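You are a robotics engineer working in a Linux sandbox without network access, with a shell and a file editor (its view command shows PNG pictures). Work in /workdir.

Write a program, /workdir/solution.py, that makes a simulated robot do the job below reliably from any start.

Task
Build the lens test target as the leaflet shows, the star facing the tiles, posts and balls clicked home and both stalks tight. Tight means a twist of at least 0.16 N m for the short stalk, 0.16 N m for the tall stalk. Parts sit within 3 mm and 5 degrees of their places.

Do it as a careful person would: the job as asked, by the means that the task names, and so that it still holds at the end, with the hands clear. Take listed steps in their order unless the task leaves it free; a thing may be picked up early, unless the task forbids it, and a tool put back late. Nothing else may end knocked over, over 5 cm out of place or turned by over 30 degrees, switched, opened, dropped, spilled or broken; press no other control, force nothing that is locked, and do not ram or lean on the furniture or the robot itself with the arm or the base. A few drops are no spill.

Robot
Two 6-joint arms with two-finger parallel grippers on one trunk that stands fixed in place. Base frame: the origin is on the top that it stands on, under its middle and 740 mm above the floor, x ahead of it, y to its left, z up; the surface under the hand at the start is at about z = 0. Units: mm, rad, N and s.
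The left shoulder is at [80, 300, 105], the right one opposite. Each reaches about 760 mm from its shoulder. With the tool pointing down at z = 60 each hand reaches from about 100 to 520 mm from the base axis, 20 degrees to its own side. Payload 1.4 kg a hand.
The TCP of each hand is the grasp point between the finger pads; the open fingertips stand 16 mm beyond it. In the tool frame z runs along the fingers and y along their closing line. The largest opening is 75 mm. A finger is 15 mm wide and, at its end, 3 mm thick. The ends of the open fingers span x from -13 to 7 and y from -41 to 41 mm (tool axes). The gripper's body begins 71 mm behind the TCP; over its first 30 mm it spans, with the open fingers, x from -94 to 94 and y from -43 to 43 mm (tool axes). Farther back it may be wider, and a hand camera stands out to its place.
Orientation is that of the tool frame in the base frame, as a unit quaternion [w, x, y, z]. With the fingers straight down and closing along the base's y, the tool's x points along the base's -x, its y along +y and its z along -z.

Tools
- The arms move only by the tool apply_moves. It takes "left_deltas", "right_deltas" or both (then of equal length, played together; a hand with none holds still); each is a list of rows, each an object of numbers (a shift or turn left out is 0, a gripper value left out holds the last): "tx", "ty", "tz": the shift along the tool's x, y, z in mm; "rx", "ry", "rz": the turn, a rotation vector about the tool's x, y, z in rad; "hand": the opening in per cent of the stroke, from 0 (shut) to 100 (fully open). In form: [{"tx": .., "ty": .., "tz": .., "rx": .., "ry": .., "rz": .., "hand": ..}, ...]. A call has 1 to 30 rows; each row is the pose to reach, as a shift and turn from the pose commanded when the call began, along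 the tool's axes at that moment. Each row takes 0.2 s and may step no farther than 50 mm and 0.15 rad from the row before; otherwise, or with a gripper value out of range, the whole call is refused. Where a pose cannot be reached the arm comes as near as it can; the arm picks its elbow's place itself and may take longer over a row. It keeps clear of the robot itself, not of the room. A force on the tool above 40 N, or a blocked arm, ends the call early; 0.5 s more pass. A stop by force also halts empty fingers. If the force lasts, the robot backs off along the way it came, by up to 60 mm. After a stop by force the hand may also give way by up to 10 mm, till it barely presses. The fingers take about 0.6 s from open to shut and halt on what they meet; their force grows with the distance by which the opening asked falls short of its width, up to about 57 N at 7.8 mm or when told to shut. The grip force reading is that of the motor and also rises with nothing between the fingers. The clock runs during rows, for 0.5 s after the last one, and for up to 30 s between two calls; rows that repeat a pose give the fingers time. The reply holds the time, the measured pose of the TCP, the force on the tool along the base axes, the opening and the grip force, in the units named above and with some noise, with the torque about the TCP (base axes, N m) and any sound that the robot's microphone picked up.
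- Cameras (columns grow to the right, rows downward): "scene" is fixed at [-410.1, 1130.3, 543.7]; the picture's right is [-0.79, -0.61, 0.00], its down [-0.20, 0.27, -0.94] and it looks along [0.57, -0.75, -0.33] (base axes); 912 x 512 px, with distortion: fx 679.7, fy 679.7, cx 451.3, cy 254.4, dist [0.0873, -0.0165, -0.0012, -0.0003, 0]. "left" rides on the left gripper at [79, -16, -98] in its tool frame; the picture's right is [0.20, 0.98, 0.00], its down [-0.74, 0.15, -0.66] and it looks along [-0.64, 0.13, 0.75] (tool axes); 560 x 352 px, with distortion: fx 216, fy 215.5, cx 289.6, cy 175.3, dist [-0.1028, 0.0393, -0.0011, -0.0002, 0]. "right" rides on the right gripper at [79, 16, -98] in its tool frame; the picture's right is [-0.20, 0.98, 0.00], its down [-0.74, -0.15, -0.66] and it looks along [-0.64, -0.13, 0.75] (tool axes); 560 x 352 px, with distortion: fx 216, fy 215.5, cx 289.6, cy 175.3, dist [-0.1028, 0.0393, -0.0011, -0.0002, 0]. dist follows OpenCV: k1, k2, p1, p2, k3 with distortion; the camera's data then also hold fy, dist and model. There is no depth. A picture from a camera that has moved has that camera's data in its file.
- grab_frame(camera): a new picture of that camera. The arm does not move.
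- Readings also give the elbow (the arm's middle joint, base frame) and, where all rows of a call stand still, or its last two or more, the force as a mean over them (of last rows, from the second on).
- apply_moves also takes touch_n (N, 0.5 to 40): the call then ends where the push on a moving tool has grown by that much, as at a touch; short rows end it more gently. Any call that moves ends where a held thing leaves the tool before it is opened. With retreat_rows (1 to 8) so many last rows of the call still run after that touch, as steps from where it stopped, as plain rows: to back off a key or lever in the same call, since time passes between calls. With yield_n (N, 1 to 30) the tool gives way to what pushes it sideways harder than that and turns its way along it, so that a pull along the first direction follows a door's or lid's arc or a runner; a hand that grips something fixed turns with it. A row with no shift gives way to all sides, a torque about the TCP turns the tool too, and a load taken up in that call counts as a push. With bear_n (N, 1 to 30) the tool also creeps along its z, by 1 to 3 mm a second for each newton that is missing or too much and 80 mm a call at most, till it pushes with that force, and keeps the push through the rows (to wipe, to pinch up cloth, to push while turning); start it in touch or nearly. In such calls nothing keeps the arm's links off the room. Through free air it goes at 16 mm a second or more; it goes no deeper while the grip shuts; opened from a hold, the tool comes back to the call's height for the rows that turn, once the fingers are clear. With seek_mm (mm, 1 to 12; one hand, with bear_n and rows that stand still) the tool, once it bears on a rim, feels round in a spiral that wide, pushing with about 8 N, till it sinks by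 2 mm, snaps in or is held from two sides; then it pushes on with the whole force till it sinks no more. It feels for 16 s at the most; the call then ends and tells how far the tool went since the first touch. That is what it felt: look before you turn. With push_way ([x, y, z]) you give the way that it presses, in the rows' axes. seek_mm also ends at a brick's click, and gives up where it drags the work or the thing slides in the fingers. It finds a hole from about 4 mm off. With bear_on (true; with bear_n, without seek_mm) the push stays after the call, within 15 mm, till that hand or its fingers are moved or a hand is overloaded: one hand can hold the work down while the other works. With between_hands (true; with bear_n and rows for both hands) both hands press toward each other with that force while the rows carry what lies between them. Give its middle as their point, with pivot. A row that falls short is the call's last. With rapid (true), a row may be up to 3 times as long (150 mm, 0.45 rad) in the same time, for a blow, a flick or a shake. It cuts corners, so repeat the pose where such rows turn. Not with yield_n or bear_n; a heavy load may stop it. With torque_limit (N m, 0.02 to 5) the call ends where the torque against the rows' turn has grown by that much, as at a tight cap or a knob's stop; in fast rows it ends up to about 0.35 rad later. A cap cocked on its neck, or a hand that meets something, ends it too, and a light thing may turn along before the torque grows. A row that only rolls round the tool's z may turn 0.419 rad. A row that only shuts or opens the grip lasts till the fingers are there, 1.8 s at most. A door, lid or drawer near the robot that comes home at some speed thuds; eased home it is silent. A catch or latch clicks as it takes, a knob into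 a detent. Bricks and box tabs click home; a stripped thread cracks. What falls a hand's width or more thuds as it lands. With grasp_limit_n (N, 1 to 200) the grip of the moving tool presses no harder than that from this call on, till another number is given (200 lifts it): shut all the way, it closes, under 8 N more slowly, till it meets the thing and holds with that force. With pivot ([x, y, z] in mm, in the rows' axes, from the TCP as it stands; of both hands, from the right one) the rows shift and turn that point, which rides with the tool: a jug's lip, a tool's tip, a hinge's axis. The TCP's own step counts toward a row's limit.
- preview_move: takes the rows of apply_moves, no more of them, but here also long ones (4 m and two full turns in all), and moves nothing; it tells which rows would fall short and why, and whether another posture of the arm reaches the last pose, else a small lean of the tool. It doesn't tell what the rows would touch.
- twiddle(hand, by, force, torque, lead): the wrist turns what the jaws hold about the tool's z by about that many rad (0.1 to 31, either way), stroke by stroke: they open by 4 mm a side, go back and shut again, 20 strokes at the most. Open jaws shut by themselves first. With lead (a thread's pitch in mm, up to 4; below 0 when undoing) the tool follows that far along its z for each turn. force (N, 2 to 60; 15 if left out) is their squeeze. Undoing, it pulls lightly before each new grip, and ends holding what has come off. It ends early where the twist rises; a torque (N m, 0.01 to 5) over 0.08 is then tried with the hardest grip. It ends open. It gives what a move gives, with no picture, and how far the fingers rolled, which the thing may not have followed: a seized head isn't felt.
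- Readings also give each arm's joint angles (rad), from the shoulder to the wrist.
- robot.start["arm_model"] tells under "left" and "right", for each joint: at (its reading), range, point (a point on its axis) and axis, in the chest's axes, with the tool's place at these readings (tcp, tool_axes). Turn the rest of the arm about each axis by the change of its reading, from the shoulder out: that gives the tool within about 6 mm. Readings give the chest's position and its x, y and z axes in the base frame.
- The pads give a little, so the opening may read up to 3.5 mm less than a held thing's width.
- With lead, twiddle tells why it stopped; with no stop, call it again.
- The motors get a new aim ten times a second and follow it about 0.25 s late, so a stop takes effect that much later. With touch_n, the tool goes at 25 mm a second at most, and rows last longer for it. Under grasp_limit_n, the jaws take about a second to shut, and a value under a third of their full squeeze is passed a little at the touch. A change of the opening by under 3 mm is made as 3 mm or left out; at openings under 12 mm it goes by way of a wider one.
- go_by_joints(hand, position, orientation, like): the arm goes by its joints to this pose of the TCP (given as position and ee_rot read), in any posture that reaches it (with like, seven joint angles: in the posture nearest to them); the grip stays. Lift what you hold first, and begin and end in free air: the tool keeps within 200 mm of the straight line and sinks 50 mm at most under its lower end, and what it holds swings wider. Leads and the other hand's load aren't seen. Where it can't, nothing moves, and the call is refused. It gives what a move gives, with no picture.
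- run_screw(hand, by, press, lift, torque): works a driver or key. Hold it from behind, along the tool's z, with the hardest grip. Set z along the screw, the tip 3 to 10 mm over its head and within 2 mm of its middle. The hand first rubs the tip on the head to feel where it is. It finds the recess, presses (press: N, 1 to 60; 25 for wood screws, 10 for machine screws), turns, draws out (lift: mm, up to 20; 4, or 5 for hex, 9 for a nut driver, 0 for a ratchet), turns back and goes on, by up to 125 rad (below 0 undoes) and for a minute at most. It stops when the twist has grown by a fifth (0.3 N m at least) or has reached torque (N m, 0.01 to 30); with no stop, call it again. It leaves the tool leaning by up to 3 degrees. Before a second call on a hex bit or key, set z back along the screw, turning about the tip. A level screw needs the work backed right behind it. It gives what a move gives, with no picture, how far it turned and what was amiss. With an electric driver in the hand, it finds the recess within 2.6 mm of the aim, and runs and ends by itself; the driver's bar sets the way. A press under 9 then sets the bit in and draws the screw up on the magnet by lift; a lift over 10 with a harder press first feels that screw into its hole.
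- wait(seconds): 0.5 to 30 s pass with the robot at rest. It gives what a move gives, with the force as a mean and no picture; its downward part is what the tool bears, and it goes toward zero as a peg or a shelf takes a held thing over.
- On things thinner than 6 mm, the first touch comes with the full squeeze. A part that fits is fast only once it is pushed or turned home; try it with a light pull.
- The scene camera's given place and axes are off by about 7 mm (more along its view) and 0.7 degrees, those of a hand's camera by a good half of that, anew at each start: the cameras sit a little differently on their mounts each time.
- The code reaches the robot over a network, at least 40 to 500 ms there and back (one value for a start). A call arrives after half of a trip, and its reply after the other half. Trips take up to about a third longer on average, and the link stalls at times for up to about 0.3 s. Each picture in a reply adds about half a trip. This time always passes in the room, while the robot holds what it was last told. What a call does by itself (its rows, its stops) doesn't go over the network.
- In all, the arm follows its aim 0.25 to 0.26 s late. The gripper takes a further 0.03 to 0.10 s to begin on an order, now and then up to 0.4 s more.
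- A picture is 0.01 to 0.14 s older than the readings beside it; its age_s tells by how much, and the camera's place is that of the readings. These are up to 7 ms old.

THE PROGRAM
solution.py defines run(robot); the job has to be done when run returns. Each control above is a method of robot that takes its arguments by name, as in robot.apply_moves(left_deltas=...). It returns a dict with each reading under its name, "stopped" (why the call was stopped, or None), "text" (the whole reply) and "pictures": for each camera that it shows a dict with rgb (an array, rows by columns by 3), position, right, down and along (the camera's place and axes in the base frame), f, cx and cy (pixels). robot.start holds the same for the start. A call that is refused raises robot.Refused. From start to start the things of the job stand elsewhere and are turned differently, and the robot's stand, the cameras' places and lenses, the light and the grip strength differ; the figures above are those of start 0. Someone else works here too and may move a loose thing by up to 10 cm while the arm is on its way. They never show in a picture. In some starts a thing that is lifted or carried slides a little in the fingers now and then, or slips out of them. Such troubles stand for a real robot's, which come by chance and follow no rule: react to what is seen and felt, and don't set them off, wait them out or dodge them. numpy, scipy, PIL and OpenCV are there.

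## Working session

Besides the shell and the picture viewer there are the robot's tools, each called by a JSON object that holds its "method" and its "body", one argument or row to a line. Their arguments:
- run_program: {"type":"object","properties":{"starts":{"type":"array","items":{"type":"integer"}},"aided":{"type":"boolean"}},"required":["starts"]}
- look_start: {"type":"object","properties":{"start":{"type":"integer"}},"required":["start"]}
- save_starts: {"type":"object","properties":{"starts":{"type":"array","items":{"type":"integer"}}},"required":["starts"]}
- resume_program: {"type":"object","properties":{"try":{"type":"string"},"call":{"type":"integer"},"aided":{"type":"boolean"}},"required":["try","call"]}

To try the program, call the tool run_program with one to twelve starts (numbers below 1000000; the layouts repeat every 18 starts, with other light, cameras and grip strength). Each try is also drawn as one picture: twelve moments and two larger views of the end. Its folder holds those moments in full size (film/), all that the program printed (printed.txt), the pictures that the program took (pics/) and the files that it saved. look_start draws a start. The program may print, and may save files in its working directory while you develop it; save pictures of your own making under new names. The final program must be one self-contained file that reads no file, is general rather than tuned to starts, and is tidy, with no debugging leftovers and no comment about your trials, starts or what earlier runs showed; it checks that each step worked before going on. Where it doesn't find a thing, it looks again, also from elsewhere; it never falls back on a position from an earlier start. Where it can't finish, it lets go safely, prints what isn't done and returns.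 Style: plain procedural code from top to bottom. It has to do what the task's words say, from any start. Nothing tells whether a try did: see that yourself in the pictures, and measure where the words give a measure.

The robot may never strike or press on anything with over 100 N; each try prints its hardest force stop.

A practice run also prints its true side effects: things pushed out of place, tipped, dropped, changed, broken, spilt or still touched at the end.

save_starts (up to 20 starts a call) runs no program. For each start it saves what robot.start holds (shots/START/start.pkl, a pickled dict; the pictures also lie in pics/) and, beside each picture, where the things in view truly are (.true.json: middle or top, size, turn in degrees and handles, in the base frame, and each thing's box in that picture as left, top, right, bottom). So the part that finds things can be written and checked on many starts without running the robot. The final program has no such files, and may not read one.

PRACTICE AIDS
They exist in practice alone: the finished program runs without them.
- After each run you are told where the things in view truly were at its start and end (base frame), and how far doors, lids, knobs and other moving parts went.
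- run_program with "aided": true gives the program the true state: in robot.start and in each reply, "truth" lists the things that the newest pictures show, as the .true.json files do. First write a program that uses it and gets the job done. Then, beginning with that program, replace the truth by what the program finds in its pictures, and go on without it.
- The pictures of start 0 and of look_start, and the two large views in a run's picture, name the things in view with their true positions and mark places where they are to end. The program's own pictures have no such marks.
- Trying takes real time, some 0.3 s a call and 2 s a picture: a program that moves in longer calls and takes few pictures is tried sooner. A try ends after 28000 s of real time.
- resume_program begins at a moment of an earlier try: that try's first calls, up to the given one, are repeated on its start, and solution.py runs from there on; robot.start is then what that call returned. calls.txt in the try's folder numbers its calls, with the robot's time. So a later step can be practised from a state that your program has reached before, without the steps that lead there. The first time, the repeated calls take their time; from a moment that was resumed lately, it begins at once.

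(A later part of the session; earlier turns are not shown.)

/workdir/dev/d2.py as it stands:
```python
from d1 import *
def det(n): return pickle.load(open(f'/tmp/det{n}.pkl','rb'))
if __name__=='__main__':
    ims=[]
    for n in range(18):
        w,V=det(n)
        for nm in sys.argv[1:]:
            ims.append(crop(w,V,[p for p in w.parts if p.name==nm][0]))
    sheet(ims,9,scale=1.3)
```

```bash
cd /workdir; ls; ls src dev; wc -l src/*; cat dev/cfg.json; cat dev/c0.py; cat dev/p0.py; cat dev/t_common.py dev/t_full.py
```

```text
dev
pics
runs
shots
solution.py
src
src_bak1
start0
survey.py
dev:
__pycache__
an0.py
ba.py
build.py
c0.py
c1.py
c2.py
c3.py
c4.py
cal0.py
cal1.py
cal2.py
cb.py
cfg.json
col0.py
col1.py
d0.py
d1.py
d2.py
d3.py
d4.py
d5.py
ed.py
ex.py
fake.py
fing0.py
fing1.py
fing2.py
fix1.py
fr0.py
fr1.py
fs.py
geo.py
intr0.py
kin0.py
kp0.py
matplotlibless.py
mos.py
p0.py
p1.py
p2.py
p3.py
p4.py
parts1.py
plate0.py
plate1.py
r3.py
rampfit.py
rampfit2.py
rp.py
show.py
sm.py
sol.py
st0.py
st1.py
st2.py
st3.py
surv0.py
sv.py
t_common.py
t_fric.py
t_full.py
t_parts.py
t_press.py
t_stalk.py
t_stud.py
t_survey.py
t_tiles.py
top.py
tr.sh
v0.py
viz.py

src:
10_geometry.py
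20_solids.py
30_shapes.py
32_parts.py
40_vision.py
50_calibration.py
55_clearance.py
60_motion.py
70_survey.py
72_base.py
74_search.py
76_find.py
80_plan.py
82_hold.py
84_take.py
86_put.py
88_finish.py
90_run.py
   211 src/10_geometry.py
   141 src/20_solids.py
    34 src/30_shapes.py
    94 src/32_parts.py
   138 src/40_vision.py
    25 src/50_calibration.py
   109 src/55_clearance.py
   213 src/60_motion.py
    98 src/70_survey.py
   134 src/72_base.py
   142 src/74_search.py
    83 src/76_find.py
   223 src/80_plan.py
    73 src/82_hold.py
    81 src/84_take.py
   162 src/86_put.py
    92 src/88_finish.py
   100 src/90_run.py
  2153 total
{}
import pickle,sys,glob,__main__
import sol
from sol import *
np.set_printoptions(precision=1,suppress=True,linewidth=170)
def calls(run):
    f=open(glob.glob(f'/workdir/runs/{run}*/calls.pkl')[0],'rb');out=[]
    try:
        while 1: out.append(pickle.load(f))
    except EOFError: return out
def world_at(run,n):
    fs=sorted(glob.glob(f'/workdir/runs/{run}*/w/*.pkl'),key=lambda f:int(f.split('/')[-1][:-4]))
    f=[f for f in fs if int(f.split('/')[-1][:-4])<=n][-1]
    return _renew(pickle.load(open(f,"rb"))[0])
_t=open("/workdir/dev/t_common.py").read();exec(_t[_t.index("def _renew"):_t.index("def _load")])
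from d2 import *
def pit(g): return round(np.arccos(-g[2,2].clip(-1,1))/DEG)
def prep(n):
    w,V=det(n)
    for old,new in zip(w.parts,new_parts()):
        at=old.at;old.__dict__.update(vars(new));old.at=at
    for a in w.arms.values(): a.joints=mirrored(a.name,PARKED)
    for p in w.parts:
        if p.name in HOLDER_PLACES: p.at=pose(np.r_[p.at[:2,3],MAT_TOP],w.base[:3,:3])
        elif p.at is not None: p.at=settled(w,p,p.at)
    return w
if __name__=='__main__':
  for n in map(int,sys.argv[1:]):
    w=prep(n);out=[];t=time.time()
    for p in w.parts:
        if p.at is None: continue
        try:
            t1=time.time();pl=plan_for(w,p);t1=time.time()-t1
            (pl.cost>2 or pl.spot is not None) and out.append('%s:%s%.1f/%d%s%s'%(p.name[:2]+p.kind[:1],pl.arm.name[0].upper(),pl.cost,pit(inverse(pl.grasp)),'*' if pl.spot is not None else '>%d'%pit(p.grips.at[pl.second]) if pl.meeting is not None else '','(%ds)'%t1 if t1>6 else ''))
        except Failed as e: out.append(p.name+' FAIL')
        p.at=w.base@p.seat
    print(n,'%ds'%(time.time()-t),w.base[:2,3].round(),' '.join(out),flush=True)
import pickle as _pk, time as _tm, os as _os, json as _js
_log = open('trace.txt', 'w'); _N = [0, 0]
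def _fmt(a):
    if isinstance(a, (float, np.floating)): return '%.2f' % a
    if isinstance(a, np.ndarray): return '[' + ' '.join('%.1f' % x for x in a.ravel()) + ']'
    return str(a)
def trace(*a, view=None, items=()):
    tag = ''
    if view is not None:
        _N[1] += 1; tag = ' <v%d>' % _N[1]; _os.makedirs('v', exist_ok=True)
        d = {k: x for k, x in vars(view).items() if k not in ('tint', 'screens', 'blockers')}
        names = {id(BASE): 'BASE'}; names.update({id(p.form): p.name for p in _W[0].parts})
        _pk.dump((d, view.screens[0][1], [(names.get(id(f), f), at) for f, at in items]), open('v/%d.pkl' % _N[1], 'wb'))
    _log.write('%d ' % _N[0] + ' '.join(map(_fmt, a)) + tag + '\n'); _log.flush()
class _Proxy:
    def __init__(s, r): s._r = r; s.start = r.start; s.Refused = r.Refused; s.f = open('replies.txt', 'w'); s.p = open('calls.pkl', 'wb')
    def __getattr__(s, k):
        def call(**kw):
            t = _tm.time(); r = getattr(s._r, k)(**kw); _N[0] += 1
            _pk.dump((_N[0], k, kw, {a: b for a, b in r.items() if a != 'pictures'}), s.p); s.p.flush()
            opt = {a: b for a, b in kw.items() if not a.endswith('deltas')}
            s.f.write('#%d %s %s (%.1fs real)\n%s\n' % (_N[0], k, opt, _tm.time() - t, r['text'])); s.f.flush()
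            extra = [l for l in r['text'].splitlines() if not l.startswith(('clock', 'left_', 'right_', 'chest'))]
            if k != 'grab_frame':
                h = 'left' if 'left_deltas' in kw or kw.get('hand') == 'left' else 'right'
                if opt or r['stopped'] or len(extra) > 1: trace('   >', k, opt, 'F', np.array(r[h + '_force']), 'w', r[h + '_width'], '|'.join(extra)[:330])
            return r
        return call
_W = [None]
def _save(world, tag):
    r = world.robot; world.robot = None; _os.makedirs('w', exist_ok=True)
    _pk.dump((world, _N[0]), open('w/%d.pkl' % _N[0], 'wb')); world.robot = r; trace('== saved', tag)
def _renew(world):
    olds = {p.name: p for p in world.parts}; world.parts = []
    for new in new_parts():
        old = olds[new.name]; keep = {k: getattr(old, k) for k in ('at', 'placed', 'last', 'plan', 'fast', 'shunned') if hasattr(old, k)}
        keep.setdefault('fast', old.placed and old.kind in FASTENINGS)
        old.__dict__.pop('grips', None); old.__dict__.update(vars(new), **keep); world.parts.append(old); grips_of(old)
    world.mat = getattr(world, 'mat', world.base); world.snaps = getattr(world, 'snaps', 0)
    world.trunk = [(POLE, np.eye(4))] + [(PEDESTAL, pose(arm_foot(hand))) for hand in SIDE]
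    world.floors = [(TABLE, np.eye(4)), (MAT, world.mat), (HOLDERS, world.mat), (BASE, world.base)]
    world.fixtures = world.trunk + [(LEAFLET, world.mat), (OUTSKIRTS, world.mat)]
    return world
def _load(path, robot):
    world, n = _pk.load(open(path, 'rb')); world.robot = robot; _N[0] = n; _renew(world)
    for arm in world.arms.values(): arm.joints = read_joints(arm.name, robot.start) if 'left_position' in robot.start else arm.joints
    return world
_CFG = _js.load(open('/workdir/dev/cfg.json')) if _os.path.exists('/workdir/dev/cfg.json') else {}
import traceback as _tb
_run,_survey,_new_world,_build_in=run,survey,new_world,build_in
def run(robot):
    global survey,new_world,build_in
    robot=_Proxy(robot)
    def new_world(robot):
        _W[0]=_load(_CFG['resume'],robot) if _CFG.get('resume') else _new_world(robot)
        return _W[0]
    if _CFG.get('resume'): survey=lambda world: None
    def build_in(world,part):
        k=world.parts.index(part)
        if k>_CFG.get('upto',99): raise Failed('enough')
        if k in _CFG.get('parts',range(18)) and not (part.placed and (part.fast or part.kind not in FASTENINGS)): _build_in(world,part)
    try: _run(robot)
    except Exception:
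        trace(_tb.format_exc().replace('\n','\n%d '%_N[0]));print('CRASH',_tb.format_exc()[-200:])
    _save(_W[0],'end')
```

```bash
cd /workdir/src; cat 10_geometry.py 20_solids.py 30_shapes.py 32_parts.py
```

```text
"""Builds the lens test target: tiles, posts, star chart, rail, ramp, stalks and balls, in the leaflet's order.

Poses are 4x4 matrices, lengths are in mm and angles in rad. The hand cameras fit edge models of the
parts; the target base serves as the gauge against which the soft arms' readings are corrected.
"""
import contextlib
import functools
import itertools
from types import SimpleNamespace as Record

import cv2
import numpy as np
from scipy.spatial import ConvexHull
from scipy.spatial.distance import cdist
from scipy.spatial.transform import Rotation

DEG = np.pi / 180
EX, EY, EZ = np.eye(3)
SIDE = {"left": 1, "right": -1}
OTHER = {"left": "right", "right": "left"}


class Failed(Exception):
    """A step did not work; the text says why."""


class NoWay(Failed):
    """An arm has no clear way to a pose, and has not moved."""


# ---------------------------------------------------------------- poses

def unit(v):
    return v / (np.linalg.norm(v, axis=-1, keepdims=True) + 1e-12)


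def turn(rotvec):
    """Rotation matrices of rotation vectors."""
    rotvec = np.asarray(rotvec, float)
    return Rotation.from_rotvec(rotvec.reshape(-1, 3)).as_matrix().reshape(rotvec.shape[:-1] + (3, 3))


def pose(place=(0, 0, 0), rot=np.eye(3)):
    place = np.asarray(place, float)
    out = np.zeros(np.broadcast_shapes(place.shape[:-1], rot.shape[:-2]) + (4, 4))
    out[..., :3, :3], out[..., :3, 3], out[..., 3, 3] = rot, place, 1
    return out


def spin(axis, angle):
    """Poses turned about an axis through the origin."""
    return pose(rot=turn(np.multiply.outer(angle, axis)))


def inverse(at):
    rot = np.swapaxes(at[..., :3, :3], -1, -2)
    return pose(-(rot @ at[..., :3, 3:])[..., 0], rot)


def carry(at, points):
    """Points given in the frame of a pose, in the outer frame."""
    points = np.asarray(points, float)
    shift = at[..., :3, 3] if points.ndim == 1 else at[..., None, :3, 3]
    return points @ np.swapaxes(at[..., :3, :3], -1, -2) + shift


def nudge(at, step):
    """A pose shifted by step[:3] and turned about its own origin by step[3:], both in outer axes."""
    step = np.asarray(step, float)
    return pose(at[..., :3, 3] + step[..., :3], turn(step[..., 3:]) @ at[..., :3, :3])


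def gap(goal, at):
    """The step that nudges one pose onto another."""
    rot = goal[..., :3, :3] @ np.swapaxes(at[..., :3, :3], -1, -2)
    rotvec = Rotation.from_matrix(rot.reshape(-1, 3, 3)).as_rotvec().reshape(rot.shape[:-2] + (3,))
    return np.concatenate([goal[..., :3, 3] - at[..., :3, 3], rotvec], -1)


def shifted(at, shift):
    return pose(shift) @ at


def swing(start, end):
    """The smallest rotation that takes one direction to another."""
    axis = np.cross(unit(start), unit(end))
    angle = np.arctan2(np.linalg.norm(axis, axis=-1), (unit(start) * unit(end)).sum(-1))
    return turn(unit(axis) * angle[..., None])


def heading(at):
    return np.arctan2(at[1, 0], at[0, 0])


def tilt(at):
    return np.arccos(np.clip(at[..., 2, 2], -1, 1))


# ---------------------------------------------------------------- arm kinematics

JOINT_LOW = np.array([-2.58, -1.535, 0.035, -1.535, -1.535, -2.059])
JOINT_HIGH = np.array([2.58, 2.059, 3.054, 1.535, 1.535, 2.059])
WRIST_TO_TCP = np.array([44.0, 0.0, 166.3])
DOWN = np.diag([-1.0, 1.0, -1.0])


def arm_foot(hand):
    return np.array([60.0, 300.0 * SIDE[hand], 0.0])


def arm_chain(hand, joints):
    """Tool pose, and a point and the axis of each joint."""
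    yaw, pitch = joints[..., :1], np.cumsum(joints[..., 1:4], -1)[..., None]
    out, across = np.cos(yaw) * EX + np.sin(yaw) * EY, np.cos(yaw) * EY - np.sin(yaw) * EX
    along = np.sin(pitch) * out[..., None, :] + np.cos(pitch) * EZ
    above = np.sin(pitch) * EZ - np.cos(pitch) * out[..., None, :]
    foot = arm_foot(hand) + 105 * EZ + 0 * out
    shoulder = foot + 20 * out
    elbow = shoulder + 264 * along[..., 0, :]
    knuckle = elbow + 245 * along[..., 1, :] + 60 * above[..., 1, :]
    wrist = knuckle + 74 * along[..., 2, :]
    rot = np.stack([above[..., 2, :], across, -along[..., 2, :]], -1)
    rot = rot @ turn(joints[..., 4:5] * EX) @ turn(joints[..., 5:] * EZ) @ DOWN
    points = np.stack([foot, shoulder, elbow, knuckle, wrist, wrist], -2)
    axes = np.stack([EZ + 0 * out, across, across, across, above[..., 2, :], -rot[..., 2]], -2)
    return pose(wrist + rot @ WRIST_TO_TCP, rot), points, axes


def arm_solve(hand, tool):
    """Joints for tool poses, and how far they keep from their ends (below 0: out of reach)."""
    wrist = carry(tool, -WRIST_TO_TCP) - arm_foot(hand) - 105 * EZ
    yaw = np.arctan2(wrist[..., 1], wrist[..., 0])
    rot = turn(-yaw[..., None] * EZ) @ tool[..., :3, :3] @ DOWN
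    pitch = np.arctan2(rot[..., 0, 2], rot[..., 2, 2])
    out = np.hypot(wrist[..., 0], wrist[..., 1]) - 20 + 74 * np.sin(pitch)
    up = wrist[..., 2] + 74 * np.cos(pitch)
    fore = np.hypot(245, 60)
    stretch = (out ** 2 + up ** 2 - 264 ** 2 - fore ** 2) / (2 * 264 * fore)
    bend = np.arccos(np.clip(stretch, -1, 1))
    shoulder = np.arctan2(out, up) - np.arctan2(fore * np.sin(bend), 264 + fore * np.cos(bend))
    elbow = bend + np.arctan2(60, 245)
    joints = np.stack([yaw, shoulder, elbow, (pitch - shoulder - elbow) % (2 * np.pi) - np.pi,
                       np.arcsin(np.clip(-rot[..., 1, 2], -1, 1)), np.arctan2(rot[..., 1, 0], rot[..., 1, 1])], -1)
    margin = np.minimum(joints - JOINT_LOW, JOINT_HIGH - joints).min(-1)
    return joints, np.minimum(margin, np.minimum(0.4 * (bend - 0.3), 0.5 * (1.35 - np.abs(joints[..., 4]))))


def read_joints(hand, reply):
    angle, side = reply[hand + "_joint angles"], SIDE[hand]
    coarse = np.array([-side * angle[0], angle[1], angle[3], angle[4], side * (angle[5] - np.pi / 2), side * angle[6]])
    tool = arm_chain(hand, coarse)[0]
    tool[:3, 3] = reply[hand + "_position"]
    fine = arm_solve(hand, tool)[0]
    return fine if np.abs(fine - coarse).max() < 0.01 else coarse


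# The readings' errors: offset of the arm's foot (6), of the joints (6) and of the gripper (6),
# sag of each joint under its load (6) and play of the first joint (1).
FAULT_SPREAD = np.r_[8, 8, 3, np.array([0.5, 1, 1, 1, 0.8, 0.8, 2, 2, 2.5]) * DEG, 1.5, 1.5, 1.5,
                     np.array([0.4, 0.4, 0.4, 0.01, 0.1, 0.15, 0.6, 0.7, 0.01, 0.12]) * DEG]


def joint_loads(hand, joints):
    """Rough gravity torques on the joints in N m."""
    tool, points, axes = arm_chain(hand, joints)
    centres = np.concatenate([(points[..., 1:4, :] + points[..., 2:5, :]) / 2,
                              carry(tool, [[-44, 0, -160], [-30, 0, -90]])], -2)
    weights = np.triu(np.ones((6, 5)), -1) * np.array([1.5, 1.0, 0.45, 0.4, 0.7]) * 9.81e-3
    lever = weights @ centres - weights.sum(1)[:, None] * points
    return (np.cross(lever, -EZ) * axes).sum(-1)


def joint_faults(arm, joints, play):
    return arm.fault[6:12] + arm.fault[18:24] * joint_loads(arm.name, joints) + arm.fault[24] * play * np.eye(6)[0]


def mounts(arm):
    """The corrections of the arm's foot (outer frame) and of its gripper (tool frame)."""
    foot = pose(arm_foot(arm.name))
    return nudge(foot, arm.fault[:6]) @ inverse(foot), nudge(np.eye(4), arm.fault[12:18])


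def true_tool(arm, joints, play=0.0):
    """Where the tool truly is at these joint readings."""
    foot, gripper = mounts(arm)
    return foot @ arm_chain(arm.name, joints + joint_faults(arm, joints, play))[0] @ gripper


def joints_for(arm, tool, play=0.0):
    """The joint readings that truly give these tool poses, and their margin."""
    foot, gripper = mounts(arm)
    joints, margin = arm_solve(arm.name, inverse(foot) @ tool @ inverse(gripper))
    joints = joints - joint_faults(arm, joints, play)
    return joints, np.minimum(margin, np.minimum(joints - JOINT_LOW, JOINT_HIGH - joints).min(-1))


def fault_slopes(arm, joints, play, point):
    """How the true pose at a point on the hand changes with each of the faults."""
    tool, points, axes = arm_chain(arm.name, joints + joint_faults(arm, joints, play))

    def hinge(origin, axis):
        return np.hstack([np.cross(axis, point - origin), axis])

    def slide(axis):
        return np.hstack([axis, 0 * axis])

    own, rows = tool[:3, :3].T, hinge(points, axes)
    return np.vstack([slide(np.eye(3)), hinge(arm_foot(arm.name), np.eye(3)), rows, slide(own), hinge(tool[:3, 3], own),
                      rows * joint_loads(arm.name, joints)[:, None], rows[:1] * play]).T


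# ---------------------------------------------------------------- solids and their edges

def edge_points(start, end, first, second, sharp, spacing):
    """Rows of point, direction, the two faces' normals and sharpness along an edge."""
    length = np.linalg.norm(end - start)
    count = max(1, int(round(length / spacing)))
    inset = min(0.5, (1.0 + 0.5 * spacing) / length) if count > 1 else 0.5
    points = start + np.linspace(inset, 1 - inset, count)[:, None] * (end - start)
    return np.hstack([points, np.tile(np.r_[unit(np.cross(first, second)), first, second, sharp], (count, 1))])


def solid(corners, bevel=0.0, spacing=2.5, shade=0, colour=None):
    """A convex solid: the hull of the corners, grown by the bevel's radius.

    Edge points lie spacing apart (None: it has none). shade is 1 where the picture is known to be brighter
    beyond its outline."""
    corners = np.asarray(corners, float)
    hull = ConvexHull(corners)
    planes, face = np.unique(hull.equations.round(5) + 0.0, axis=0, return_inverse=True)
    edges = [np.zeros((0, 13))]
    for i, j in itertools.product(range(len(face)), range(3)) if spacing else ():
        first, second = planes[face[i], :3], planes[face[hull.neighbors[i, j]], :3]
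        if face[i] < face[hull.neighbors[i, j]] and first @ second < 0.99999:
            start, end = corners[np.delete(hull.simplices[i], j)]
            edges.append(edge_points(start, end, first, second, first @ second < 0.6, spacing))
    return Record(planes=planes - [0, 0, 0, bevel], edges=np.vstack(edges), bevel=bevel, shade=shade, colour=colour,
                  corners=corners, low=corners.min(0) - bevel, high=corners.max(0) + bevel, ball=False)


def block(x, y, z, bevel=0.0, **more):
    return solid(list(itertools.product(*[(low + bevel, high - bevel) for low, high in (x, y, z)])), bevel, **more)


def prism(section, half_width, **more):
    """A solid with the same section in x and z all along y."""
    return solid([(x, y, z) for y in (-half_width, half_width) for x, z in section], **more)


def ring(radius, z, centre=(0, 0), count=32):
    angle = np.arange(count) * 2 * np.pi / count
    return np.c_[centre[0] + radius * np.cos(angle), centre[1] + radius * np.sin(angle), np.full(count, z)]


def drum(profile, centre=(0, 0), bevel=0.0, **more):
    """A turned solid about z from pairs of height and radius."""
    heights = np.clip([z for z, _ in profile], profile[0][0] + bevel, profile[-1][0] - bevel)
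    count = 32 if profile[0][1] > 5 else 16
    return solid(np.vstack([ring(radius - bevel, z, centre, count) for z, (_, radius) in zip(heights, profile)]), bevel, **more)


def globe(centre, radius, colour=None):
    return Record(planes=None, edges=np.zeros((0, 13)), bevel=radius, shade=0, colour=colour,
                  corners=centre[None], low=centre - radius, high=centre + radius, ball=True)


def moved(piece, shift):
    """A copy of a solid that lies a shift away."""
    planes = None if piece.ball else np.c_[piece.planes[:, :3], piece.planes[:, 3] - piece.planes[:, :3] @ shift]
    return Record(**dict(vars(piece), planes=planes, edges=piece.edges + np.r_[shift, np.zeros(10)], corners=piece.corners + shift,
                         low=piece.low + shift, high=piece.high + shift))


def rim(corners, depth, spacing=4.0, shade=-1):
    """The edge of a hollow in a face; the corners run anticlockwise."""
    corners = np.asarray(corners, float)
    normal = unit(np.cross(corners[1] - corners[0], corners[2] - corners[1]))
    edges = [edge_points(a, b, normal, unit(np.cross(normal, b - a)), 1, spacing)
             for a, b in zip(corners, np.roll(corners, -1, 0)) if np.linalg.norm(b - a) > 1.3]
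    return Record(edges=np.vstack(edges), bevel=0.0, shade=shade, depth=depth)


def mark(corners, shade):
    """The edge of a bright (1) or dark (-1) patch on a face, which shows from all sides."""
    return rim(corners, 1000, 3, shade)


def oblong(x, y, z, length, width):
    return np.array([[x + i * length / 2, y + j * width / 2, z] for i, j in ((1, -1), (1, 1), (-1, 1), (-1, -1))])


def shape(solids, rims=(), round_z=False, silhouette=False):
    """A rigid thing made of solids. round_z: it looks the same however it is turned about its z.
    silhouette: only its outermost edges show."""
    pieces = list(solids) + list(rims)
    counts = [len(piece.edges) for piece in pieces]
    edges = np.vstack([piece.edges for piece in pieces])
    low, high = np.min([s.low for s in solids], 0), np.max([s.high for s in solids], 0)
    return Record(solids=list(solids), rims=list(rims), point=edges[:, :3], way=edges[:, 3:6], first=edges[:, 6:9], second=edges[:, 9:12],
                  sharp=edges[:, 12] > 0, bevel=np.repeat([piece.bevel for piece in pieces], counts),
                  shade=np.repeat([piece.shade for piece in pieces], counts),
                  depth=np.repeat([getattr(piece, "depth", 0.0) for piece in pieces], counts),
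                  low=low, high=high, centre=(low + high) / 2, radius=np.linalg.norm(high - low) / 2,
                  round_z=round_z, silhouette=silhouette)


def outline(form, eye, focal):
    """The edges of a shape that face an eye in its own frame: points, directions, shades, and which are its contour."""
    sight = eye - form.point
    distance = np.linalg.norm(sight, axis=1)
    sight = sight / distance[:, None]
    first, second = (form.first * sight).sum(1), (form.second * sight).sum(1)
    contour = (first > 0) != (second > 0)
    keep = contour | ((np.minimum(first, second) > 0.15) & form.sharp)
    wall = second * form.depth * focal / distance
    keep = np.where(form.depth > 0, (first > 0.1) & ((wall < -0.4) | (wall > 1.8)), keep)
    way = (form.way * np.where(first > 0, 1, -1)[:, None])[keep]
    outward = np.where(contour[keep, None], unit(np.cross(way, sight[keep])), unit(form.first + form.second)[keep])
    shade = np.where(contour | (form.depth > 0), form.shade, 0)
    parts = [(form.point[keep] + form.bevel[keep, None] * outward, way, shade[keep], contour[keep])]
    for ball in form.solids:
        if ball.ball:
            sight = eye - ball.corners[0]
            sine = min(ball.bevel / np.linalg.norm(sight), 0.99)
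            radial = ring(1, 0, count=56) @ swing(EZ, sight + 1e-6).T
            points = ball.corners[0] + ball.bevel * (radial * np.sqrt(1 - sine ** 2) + unit(sight) * sine)
            parts.append((points, np.cross(unit(sight), radial), np.zeros(56), np.ones(56, bool)))
    return [np.concatenate(column) for column in zip(*parts)]


def screened(form, eye, points, grow):
    """Which points a shape, grown by so much, hides from an eye; all in the shape's frame."""
    rays = points - eye
    lengths = (rays * rays).sum(1)

    def passes(centre, radius):
        nearest = eye + rays * np.clip(rays @ (centre - eye) / lengths, 0, 1)[:, None]
        return ((nearest - centre) ** 2).sum(1) < radius ** 2

    hidden = np.zeros(len(points), bool)
    near = np.flatnonzero(passes(form.centre, form.radius + abs(grow)))
    for piece in form.solids if len(near) else ():
        if piece.ball:
            hidden |= passes(piece.corners[0], piece.bevel + grow)
            continue
        slope = rays[near] @ piece.planes[:, :3].T
        cut = (grow - piece.planes[:, 3] - piece.planes[:, :3] @ eye) / np.where(np.abs(slope) < 1e-9, 1e-9, slope)
        enter, leave = np.where(slope <= -1e-9, cut, 0).max(1), np.where(slope > -1e-9, cut, 1).min(1)
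        hidden[near] |= np.maximum(enter, 0) < np.minimum(leave, 1)
    return hidden




# ---------------------------------------------------------------- the gripper

def camera_mount(hand):
    side = SIDE[hand]
    along = unit(np.array([-0.643, 0.1335 * side, 0.7542]))
    right = unit(np.cross(along, EZ))
    return pose([78.6, -16.3 * side, -98], np.array([right, np.cross(along, right), along]).T)


BLADE = [(6, -0.2, 15), (6, 2.7, 15), (-7.4, -0.2, 13.9), (-7.4, 2.7, 13.9), (6, -0.2, -11.8), (6, 7.5, -11.8),
         (6, 3.3, -61.9), (6, 7.5, -61.9), (-74.4, 3.7, -61.9), (-74.4, 7.7, -61.9)]
WEDGE = [(6, 7.5, -11.8), (6, 5.5, -11.8), (-14, 1.8, -11.8), (6, 25.2, -54.1), (-50, 24.2, -54.1)]


@functools.lru_cache(maxsize=None)
def fingers_at(hand, tenths):
    solids = [block((-85, -5), (-45, 45), (-90, -70), spacing=None)]
    for side in (1, -1):
        carriage = side == SIDE[hand]
        z, y = (-64, 22.5) if carriage else (-61.9, 25.1)
        pieces = [BLADE, WEDGE + [(6, y, z), (6, 4.3, z), (-62, 3.8, z), (-62, 25.1, z)]]
        if carriage:
            pieces.append(list(itertools.product((6.5, -40), (-35.4, y), (z, -70))))
        solids += [solid((np.array(corners) + tenths / 20 * EY) * [1, side, 1], shade=1) for corners in pieces]
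    for piece in solids:
        piece.edges[:, 12] = 0
    return shape(solids, silhouette=True)


def fingers(hand, width):
    """The fingers' shape in the tool frame at an opening."""
    return fingers_at(hand, round(10 * width))


# ---------------------------------------------------------------- the parts and their seats on the base

BASE_TOP, MAT_TOP, POCKET = 28.0, 8.0, 6.0
TILE_ROWS = (("black", "grey", "white"), ("yellow", "purple", "teal"), ("blue", "green", "red"))
TILE_PLACES = {colour: (18 - 46 * row, 46 * column - 46) for row, colours in enumerate(TILE_ROWS)
               for column, colour in enumerate(colours)}
SOCKETS = {"right": (80, -85), "left": (80, 85)}
STUDS = {"short": (-68, 112.6), "tall": (5, 112.6)}
STALK_HEIGHTS = {"short": 45.0, "tall": 80.0}
RAMP_PLACE = (-35, -114)
FOOT_WIDTH, THREAD_LEAD_IN, TIGHT = 25.6, 6.5, 0.16
SOCKET_HEIGHT, STUD_HEIGHT, POST_HEIGHT, BALL_MIDDLE = 12.0, 10.0, 118.0, 26.4

# Mean and spread of brightness, redness, blueness and roughness (see tints).
COLOURS = {
    "mat": ((0, 0, 0, 0), (0.35, 0.025, 0.03, 0.03)),
    "table": ((-0.1, 0.14, -0.19, 0), (0.35, 0.035, 0.045, 0.03)),
    "white": ((0.18, -0.04, 0.11, 0.02), (0.2, 0.04, 0.05, 0.06)),
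    "grey": ((-0.45, -0.04, 0.13, 0.02), (0.25, 0.04, 0.06, 0.05)),
    "black": ((-1.4, -0.02, 0.09, 0.08), (0.45, 0.08, 0.13, 0.12)),
    "yellow": ((-0.15, 0.13, -1.4, 0.02), (0.4, 0.08, 0.35, 0.08)),
    "purple": ((-0.9, 0.62, 0.82, 0.04), (0.4, 0.2, 0.25, 0.1)),
    "teal": ((-0.25, -1.15, 0.19, 0.03), (0.4, 0.35, 0.15, 0.1)),
    "blue": ((-0.85, -0.33, 0.85, 0.04), (0.4, 0.18, 0.25, 0.1)),
    "green": ((-0.35, -0.78, -0.53, 0.03), (0.4, 0.25, 0.2, 0.1)),
    "red": ((-1.1, 1.08, 0.05, 0.04), (0.4, 0.25, 0.18, 0.1)),
    "orange": ((-0.45, 0.59, -0.55, 0.03), (0.35, 0.1, 0.2, 0.08)),
    "walnut": ((-0.85, 0.28, -0.35, 0.03), (0.35, 0.08, 0.12, 0.06)),
    "brass": ((-0.5, 0.23, -0.95, 0.08), (0.45, 0.08, 0.3, 0.08)),
    "steel": ((-0.5, 0, 0.02, 0.06), (0.3, 0.04, 0.05, 0.06)),
    "mirror": ((-0.38, 0.01, 0.03, 0.11), (0.35, 0.06, 0.1, 0.04)),
    "scale": ((0.12, -0.03, 0.09, 0.07), (0.35, 0.05, 0.07, 0.08)),
    "print": ((-0.35, -0.02, 0.08, 0.09), (0.3, 0.03, 0.04, 0.07)),
}

BASE = shape([block((-100, 100), (-150, 150), (-16.3, 0), 0.4, spacing=6, shade=1)]
             + [block((x - 12.3, x + 12.3), (y - 14.4, y + 14.4), (0, SOCKET_HEIGHT), 0.5, spacing=4) for x, y in SOCKETS.values()]
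             + [drum([(0, 2.9), (STUD_HEIGHT, 2.9)], place) for place in STUDS.values()],
             [rim(oblong(x, y, 0, 29.4, 29.4), POCKET) for x, y in TILE_PLACES.values()]
             + [rim(oblong(*RAMP_PLACE, 0, 101.3, 37.3), POCKET)]
             + [rim(oblong(x, y, SOCKET_HEIGHT, 16.9, 21), SOCKET_HEIGHT) for x, y in SOCKETS.values()])
MAT = shape([block((-185, 135), (-420, 420), (-BASE_TOP, MAT_TOP - BASE_TOP), spacing=8)])
LEAFLET = shape([solid([(x + 0.28 * z, y, z - BASE_TOP) for x in (143, 260) for y in (-205, 205) for z in (0, 285)], spacing=500)])
# Other things may lie on the table beyond the ends of the mat.
OUTSKIRTS = shape([block((-200, 400), y, (-BASE_TOP, 60), spacing=5000) for y in ((-1200, -570), (570, 1200))])
TABLE = shape([block((-2000, 2000), (-2000, 2000), (-500, 0), spacing=5000)])
HOLDER_PLACES = {"right post": (40, -265), "left post": (40, -200), "star chart": (102, -270)}
HOLDERS = shape([block((x - a, x + a), (y - b, y + b), (MAT.high[2], MAT.high[2] + height), 0.4)
                 for (x, y), (a, b, height) in zip(HOLDER_PLACES.values(), [(14, 15.5, 11.5)] * 2 + [(7.5, 87.5, 14)])])

TILES = {colour: shape([block((-13.95, 13.95), (-13.95, 13.95), (0, 17.9), 0.8, colour=colour)]) for colour in TILE_PLACES}
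POST = shape([block(x, (-9.9, 9.9), (0, POST_HEIGHT), 0.4, spacing=4, colour="steel") for x in ((2.65, 8), (-8, -2.65))]
             + [block((-3, 3), (-4.8, 4.8), (0, POST_HEIGHT - 0.1), spacing=8, colour="steel"),
                drum([(POST_HEIGHT - 1, 3), (129.3, 3), (130.8, 1.8)])])
CHART = shape([block((-2, 2), (-79, 79), (0, 102), 0.4, spacing=3, colour="print")])
RAIL = shape([block((-10, 10), (-100, 100), (0, 12), 0.5, spacing=3, colour="orange")],
             [rim(ring(3.7, 12, (0, y), 16), 12) for y in (-85, 85)])
SLOPE = pose((0, 0, 43.2), turn(-np.arctan(0.503) * EY))
RAMP = shape([prism([(-49.9, 0), (49.9, 0), (49.9, 68.2), (-49.9, 18)], 18.05, spacing=3),
              prism([(-49, 0), (49, 0), (49, 45), (-49, 2)], 17.8, spacing=None, colour="walnut"),
              prism([(-49, 18), (-47, 15), (49, 63), (49, 67)], 15, spacing=None, colour="scale")],
             [mark(carry(SLOPE, oblong(0.5, 0, 0.4, 109.3, 32.6)), 1)]
             + [mark(carry(SLOPE, oblong(0.5 + 25.05 * line, -7, 0.4, 1.25, 14)), -1) for line in range(-2, 3)])
STALKS = {kind: shape([drum([(0, 12.8), (14, 12.8)], bevel=0.5, colour=colour), drum([(13, 6.45), (top, 6.45)], colour=colour),
                       drum([(top - 1, 3), (top + 7.7, 3), (top + 8.9, 2)])], round_z=True)
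          for (kind, top), colour in zip(STALK_HEIGHTS.items(), ("brass", "black"))}
BALLS = {colour: shape([globe(BALL_MIDDLE * EZ, 18.95, colour), drum([(0, 9), (14, 9)], colour="black")], round_z=True)
         for colour in ("mirror", "grey")}


def new_part(kind, name, form, seat, rests, turns):
    """seat: its pose on the base. rests: the tilts (rotation vectors in degrees) in which it can lie.
    turns: in how many ways about z it fits its seat."""
    return Record(kind=kind, name=name, form=form, seat=pose(seat), rests=pose(rot=turn(np.array(rests) * DEG)), turns=turns,
                  at=None, last=None, plan=None, shunned=[], placed=False, fast=False)


def new_parts():
    """The parts in the order of the leaflet."""
    upright, over_x, over_y = (0, 0, 0), (90, 0, 0), (0, 90, 0)
    parts = [new_part("tile", colour + " tile", TILES[colour], (x, y, -POCKET), [upright, over_x], 4)
             for colour, (x, y) in TILE_PLACES.items()]
    parts += [new_part("post", side + " post", POST, (x, y, 0), [upright, over_x, over_y], 2) for side, (x, y) in SOCKETS.items()]
    x = SOCKETS["left"][0]
    parts += [new_part("chart", "star chart", CHART, (x, 0, SOCKET_HEIGHT), [upright], 1),
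              new_part("rail", "rail", RAIL, (x, 0, POST_HEIGHT), [upright, over_y], 2),
              new_part("ramp", "ramp", RAMP, (*RAMP_PLACE, -POCKET), [upright, over_x, (-90, 0, 0)], 1)]
    parts += [new_part("stalk", kind + " stalk", STALKS[kind], (x, y, 0), [upright, (0, lying, 0)], 24)
              for (kind, (x, y)), lying in zip(STUDS.items(), (101.5, 95.5))]
    parts += [new_part("ball", colour + " ball", BALLS[colour], (*STUDS[kind], STALK_HEIGHTS[kind]), [(0, 77, 0), upright], 24)
              for colour, kind in zip(BALLS, STUDS)]
    return parts
```

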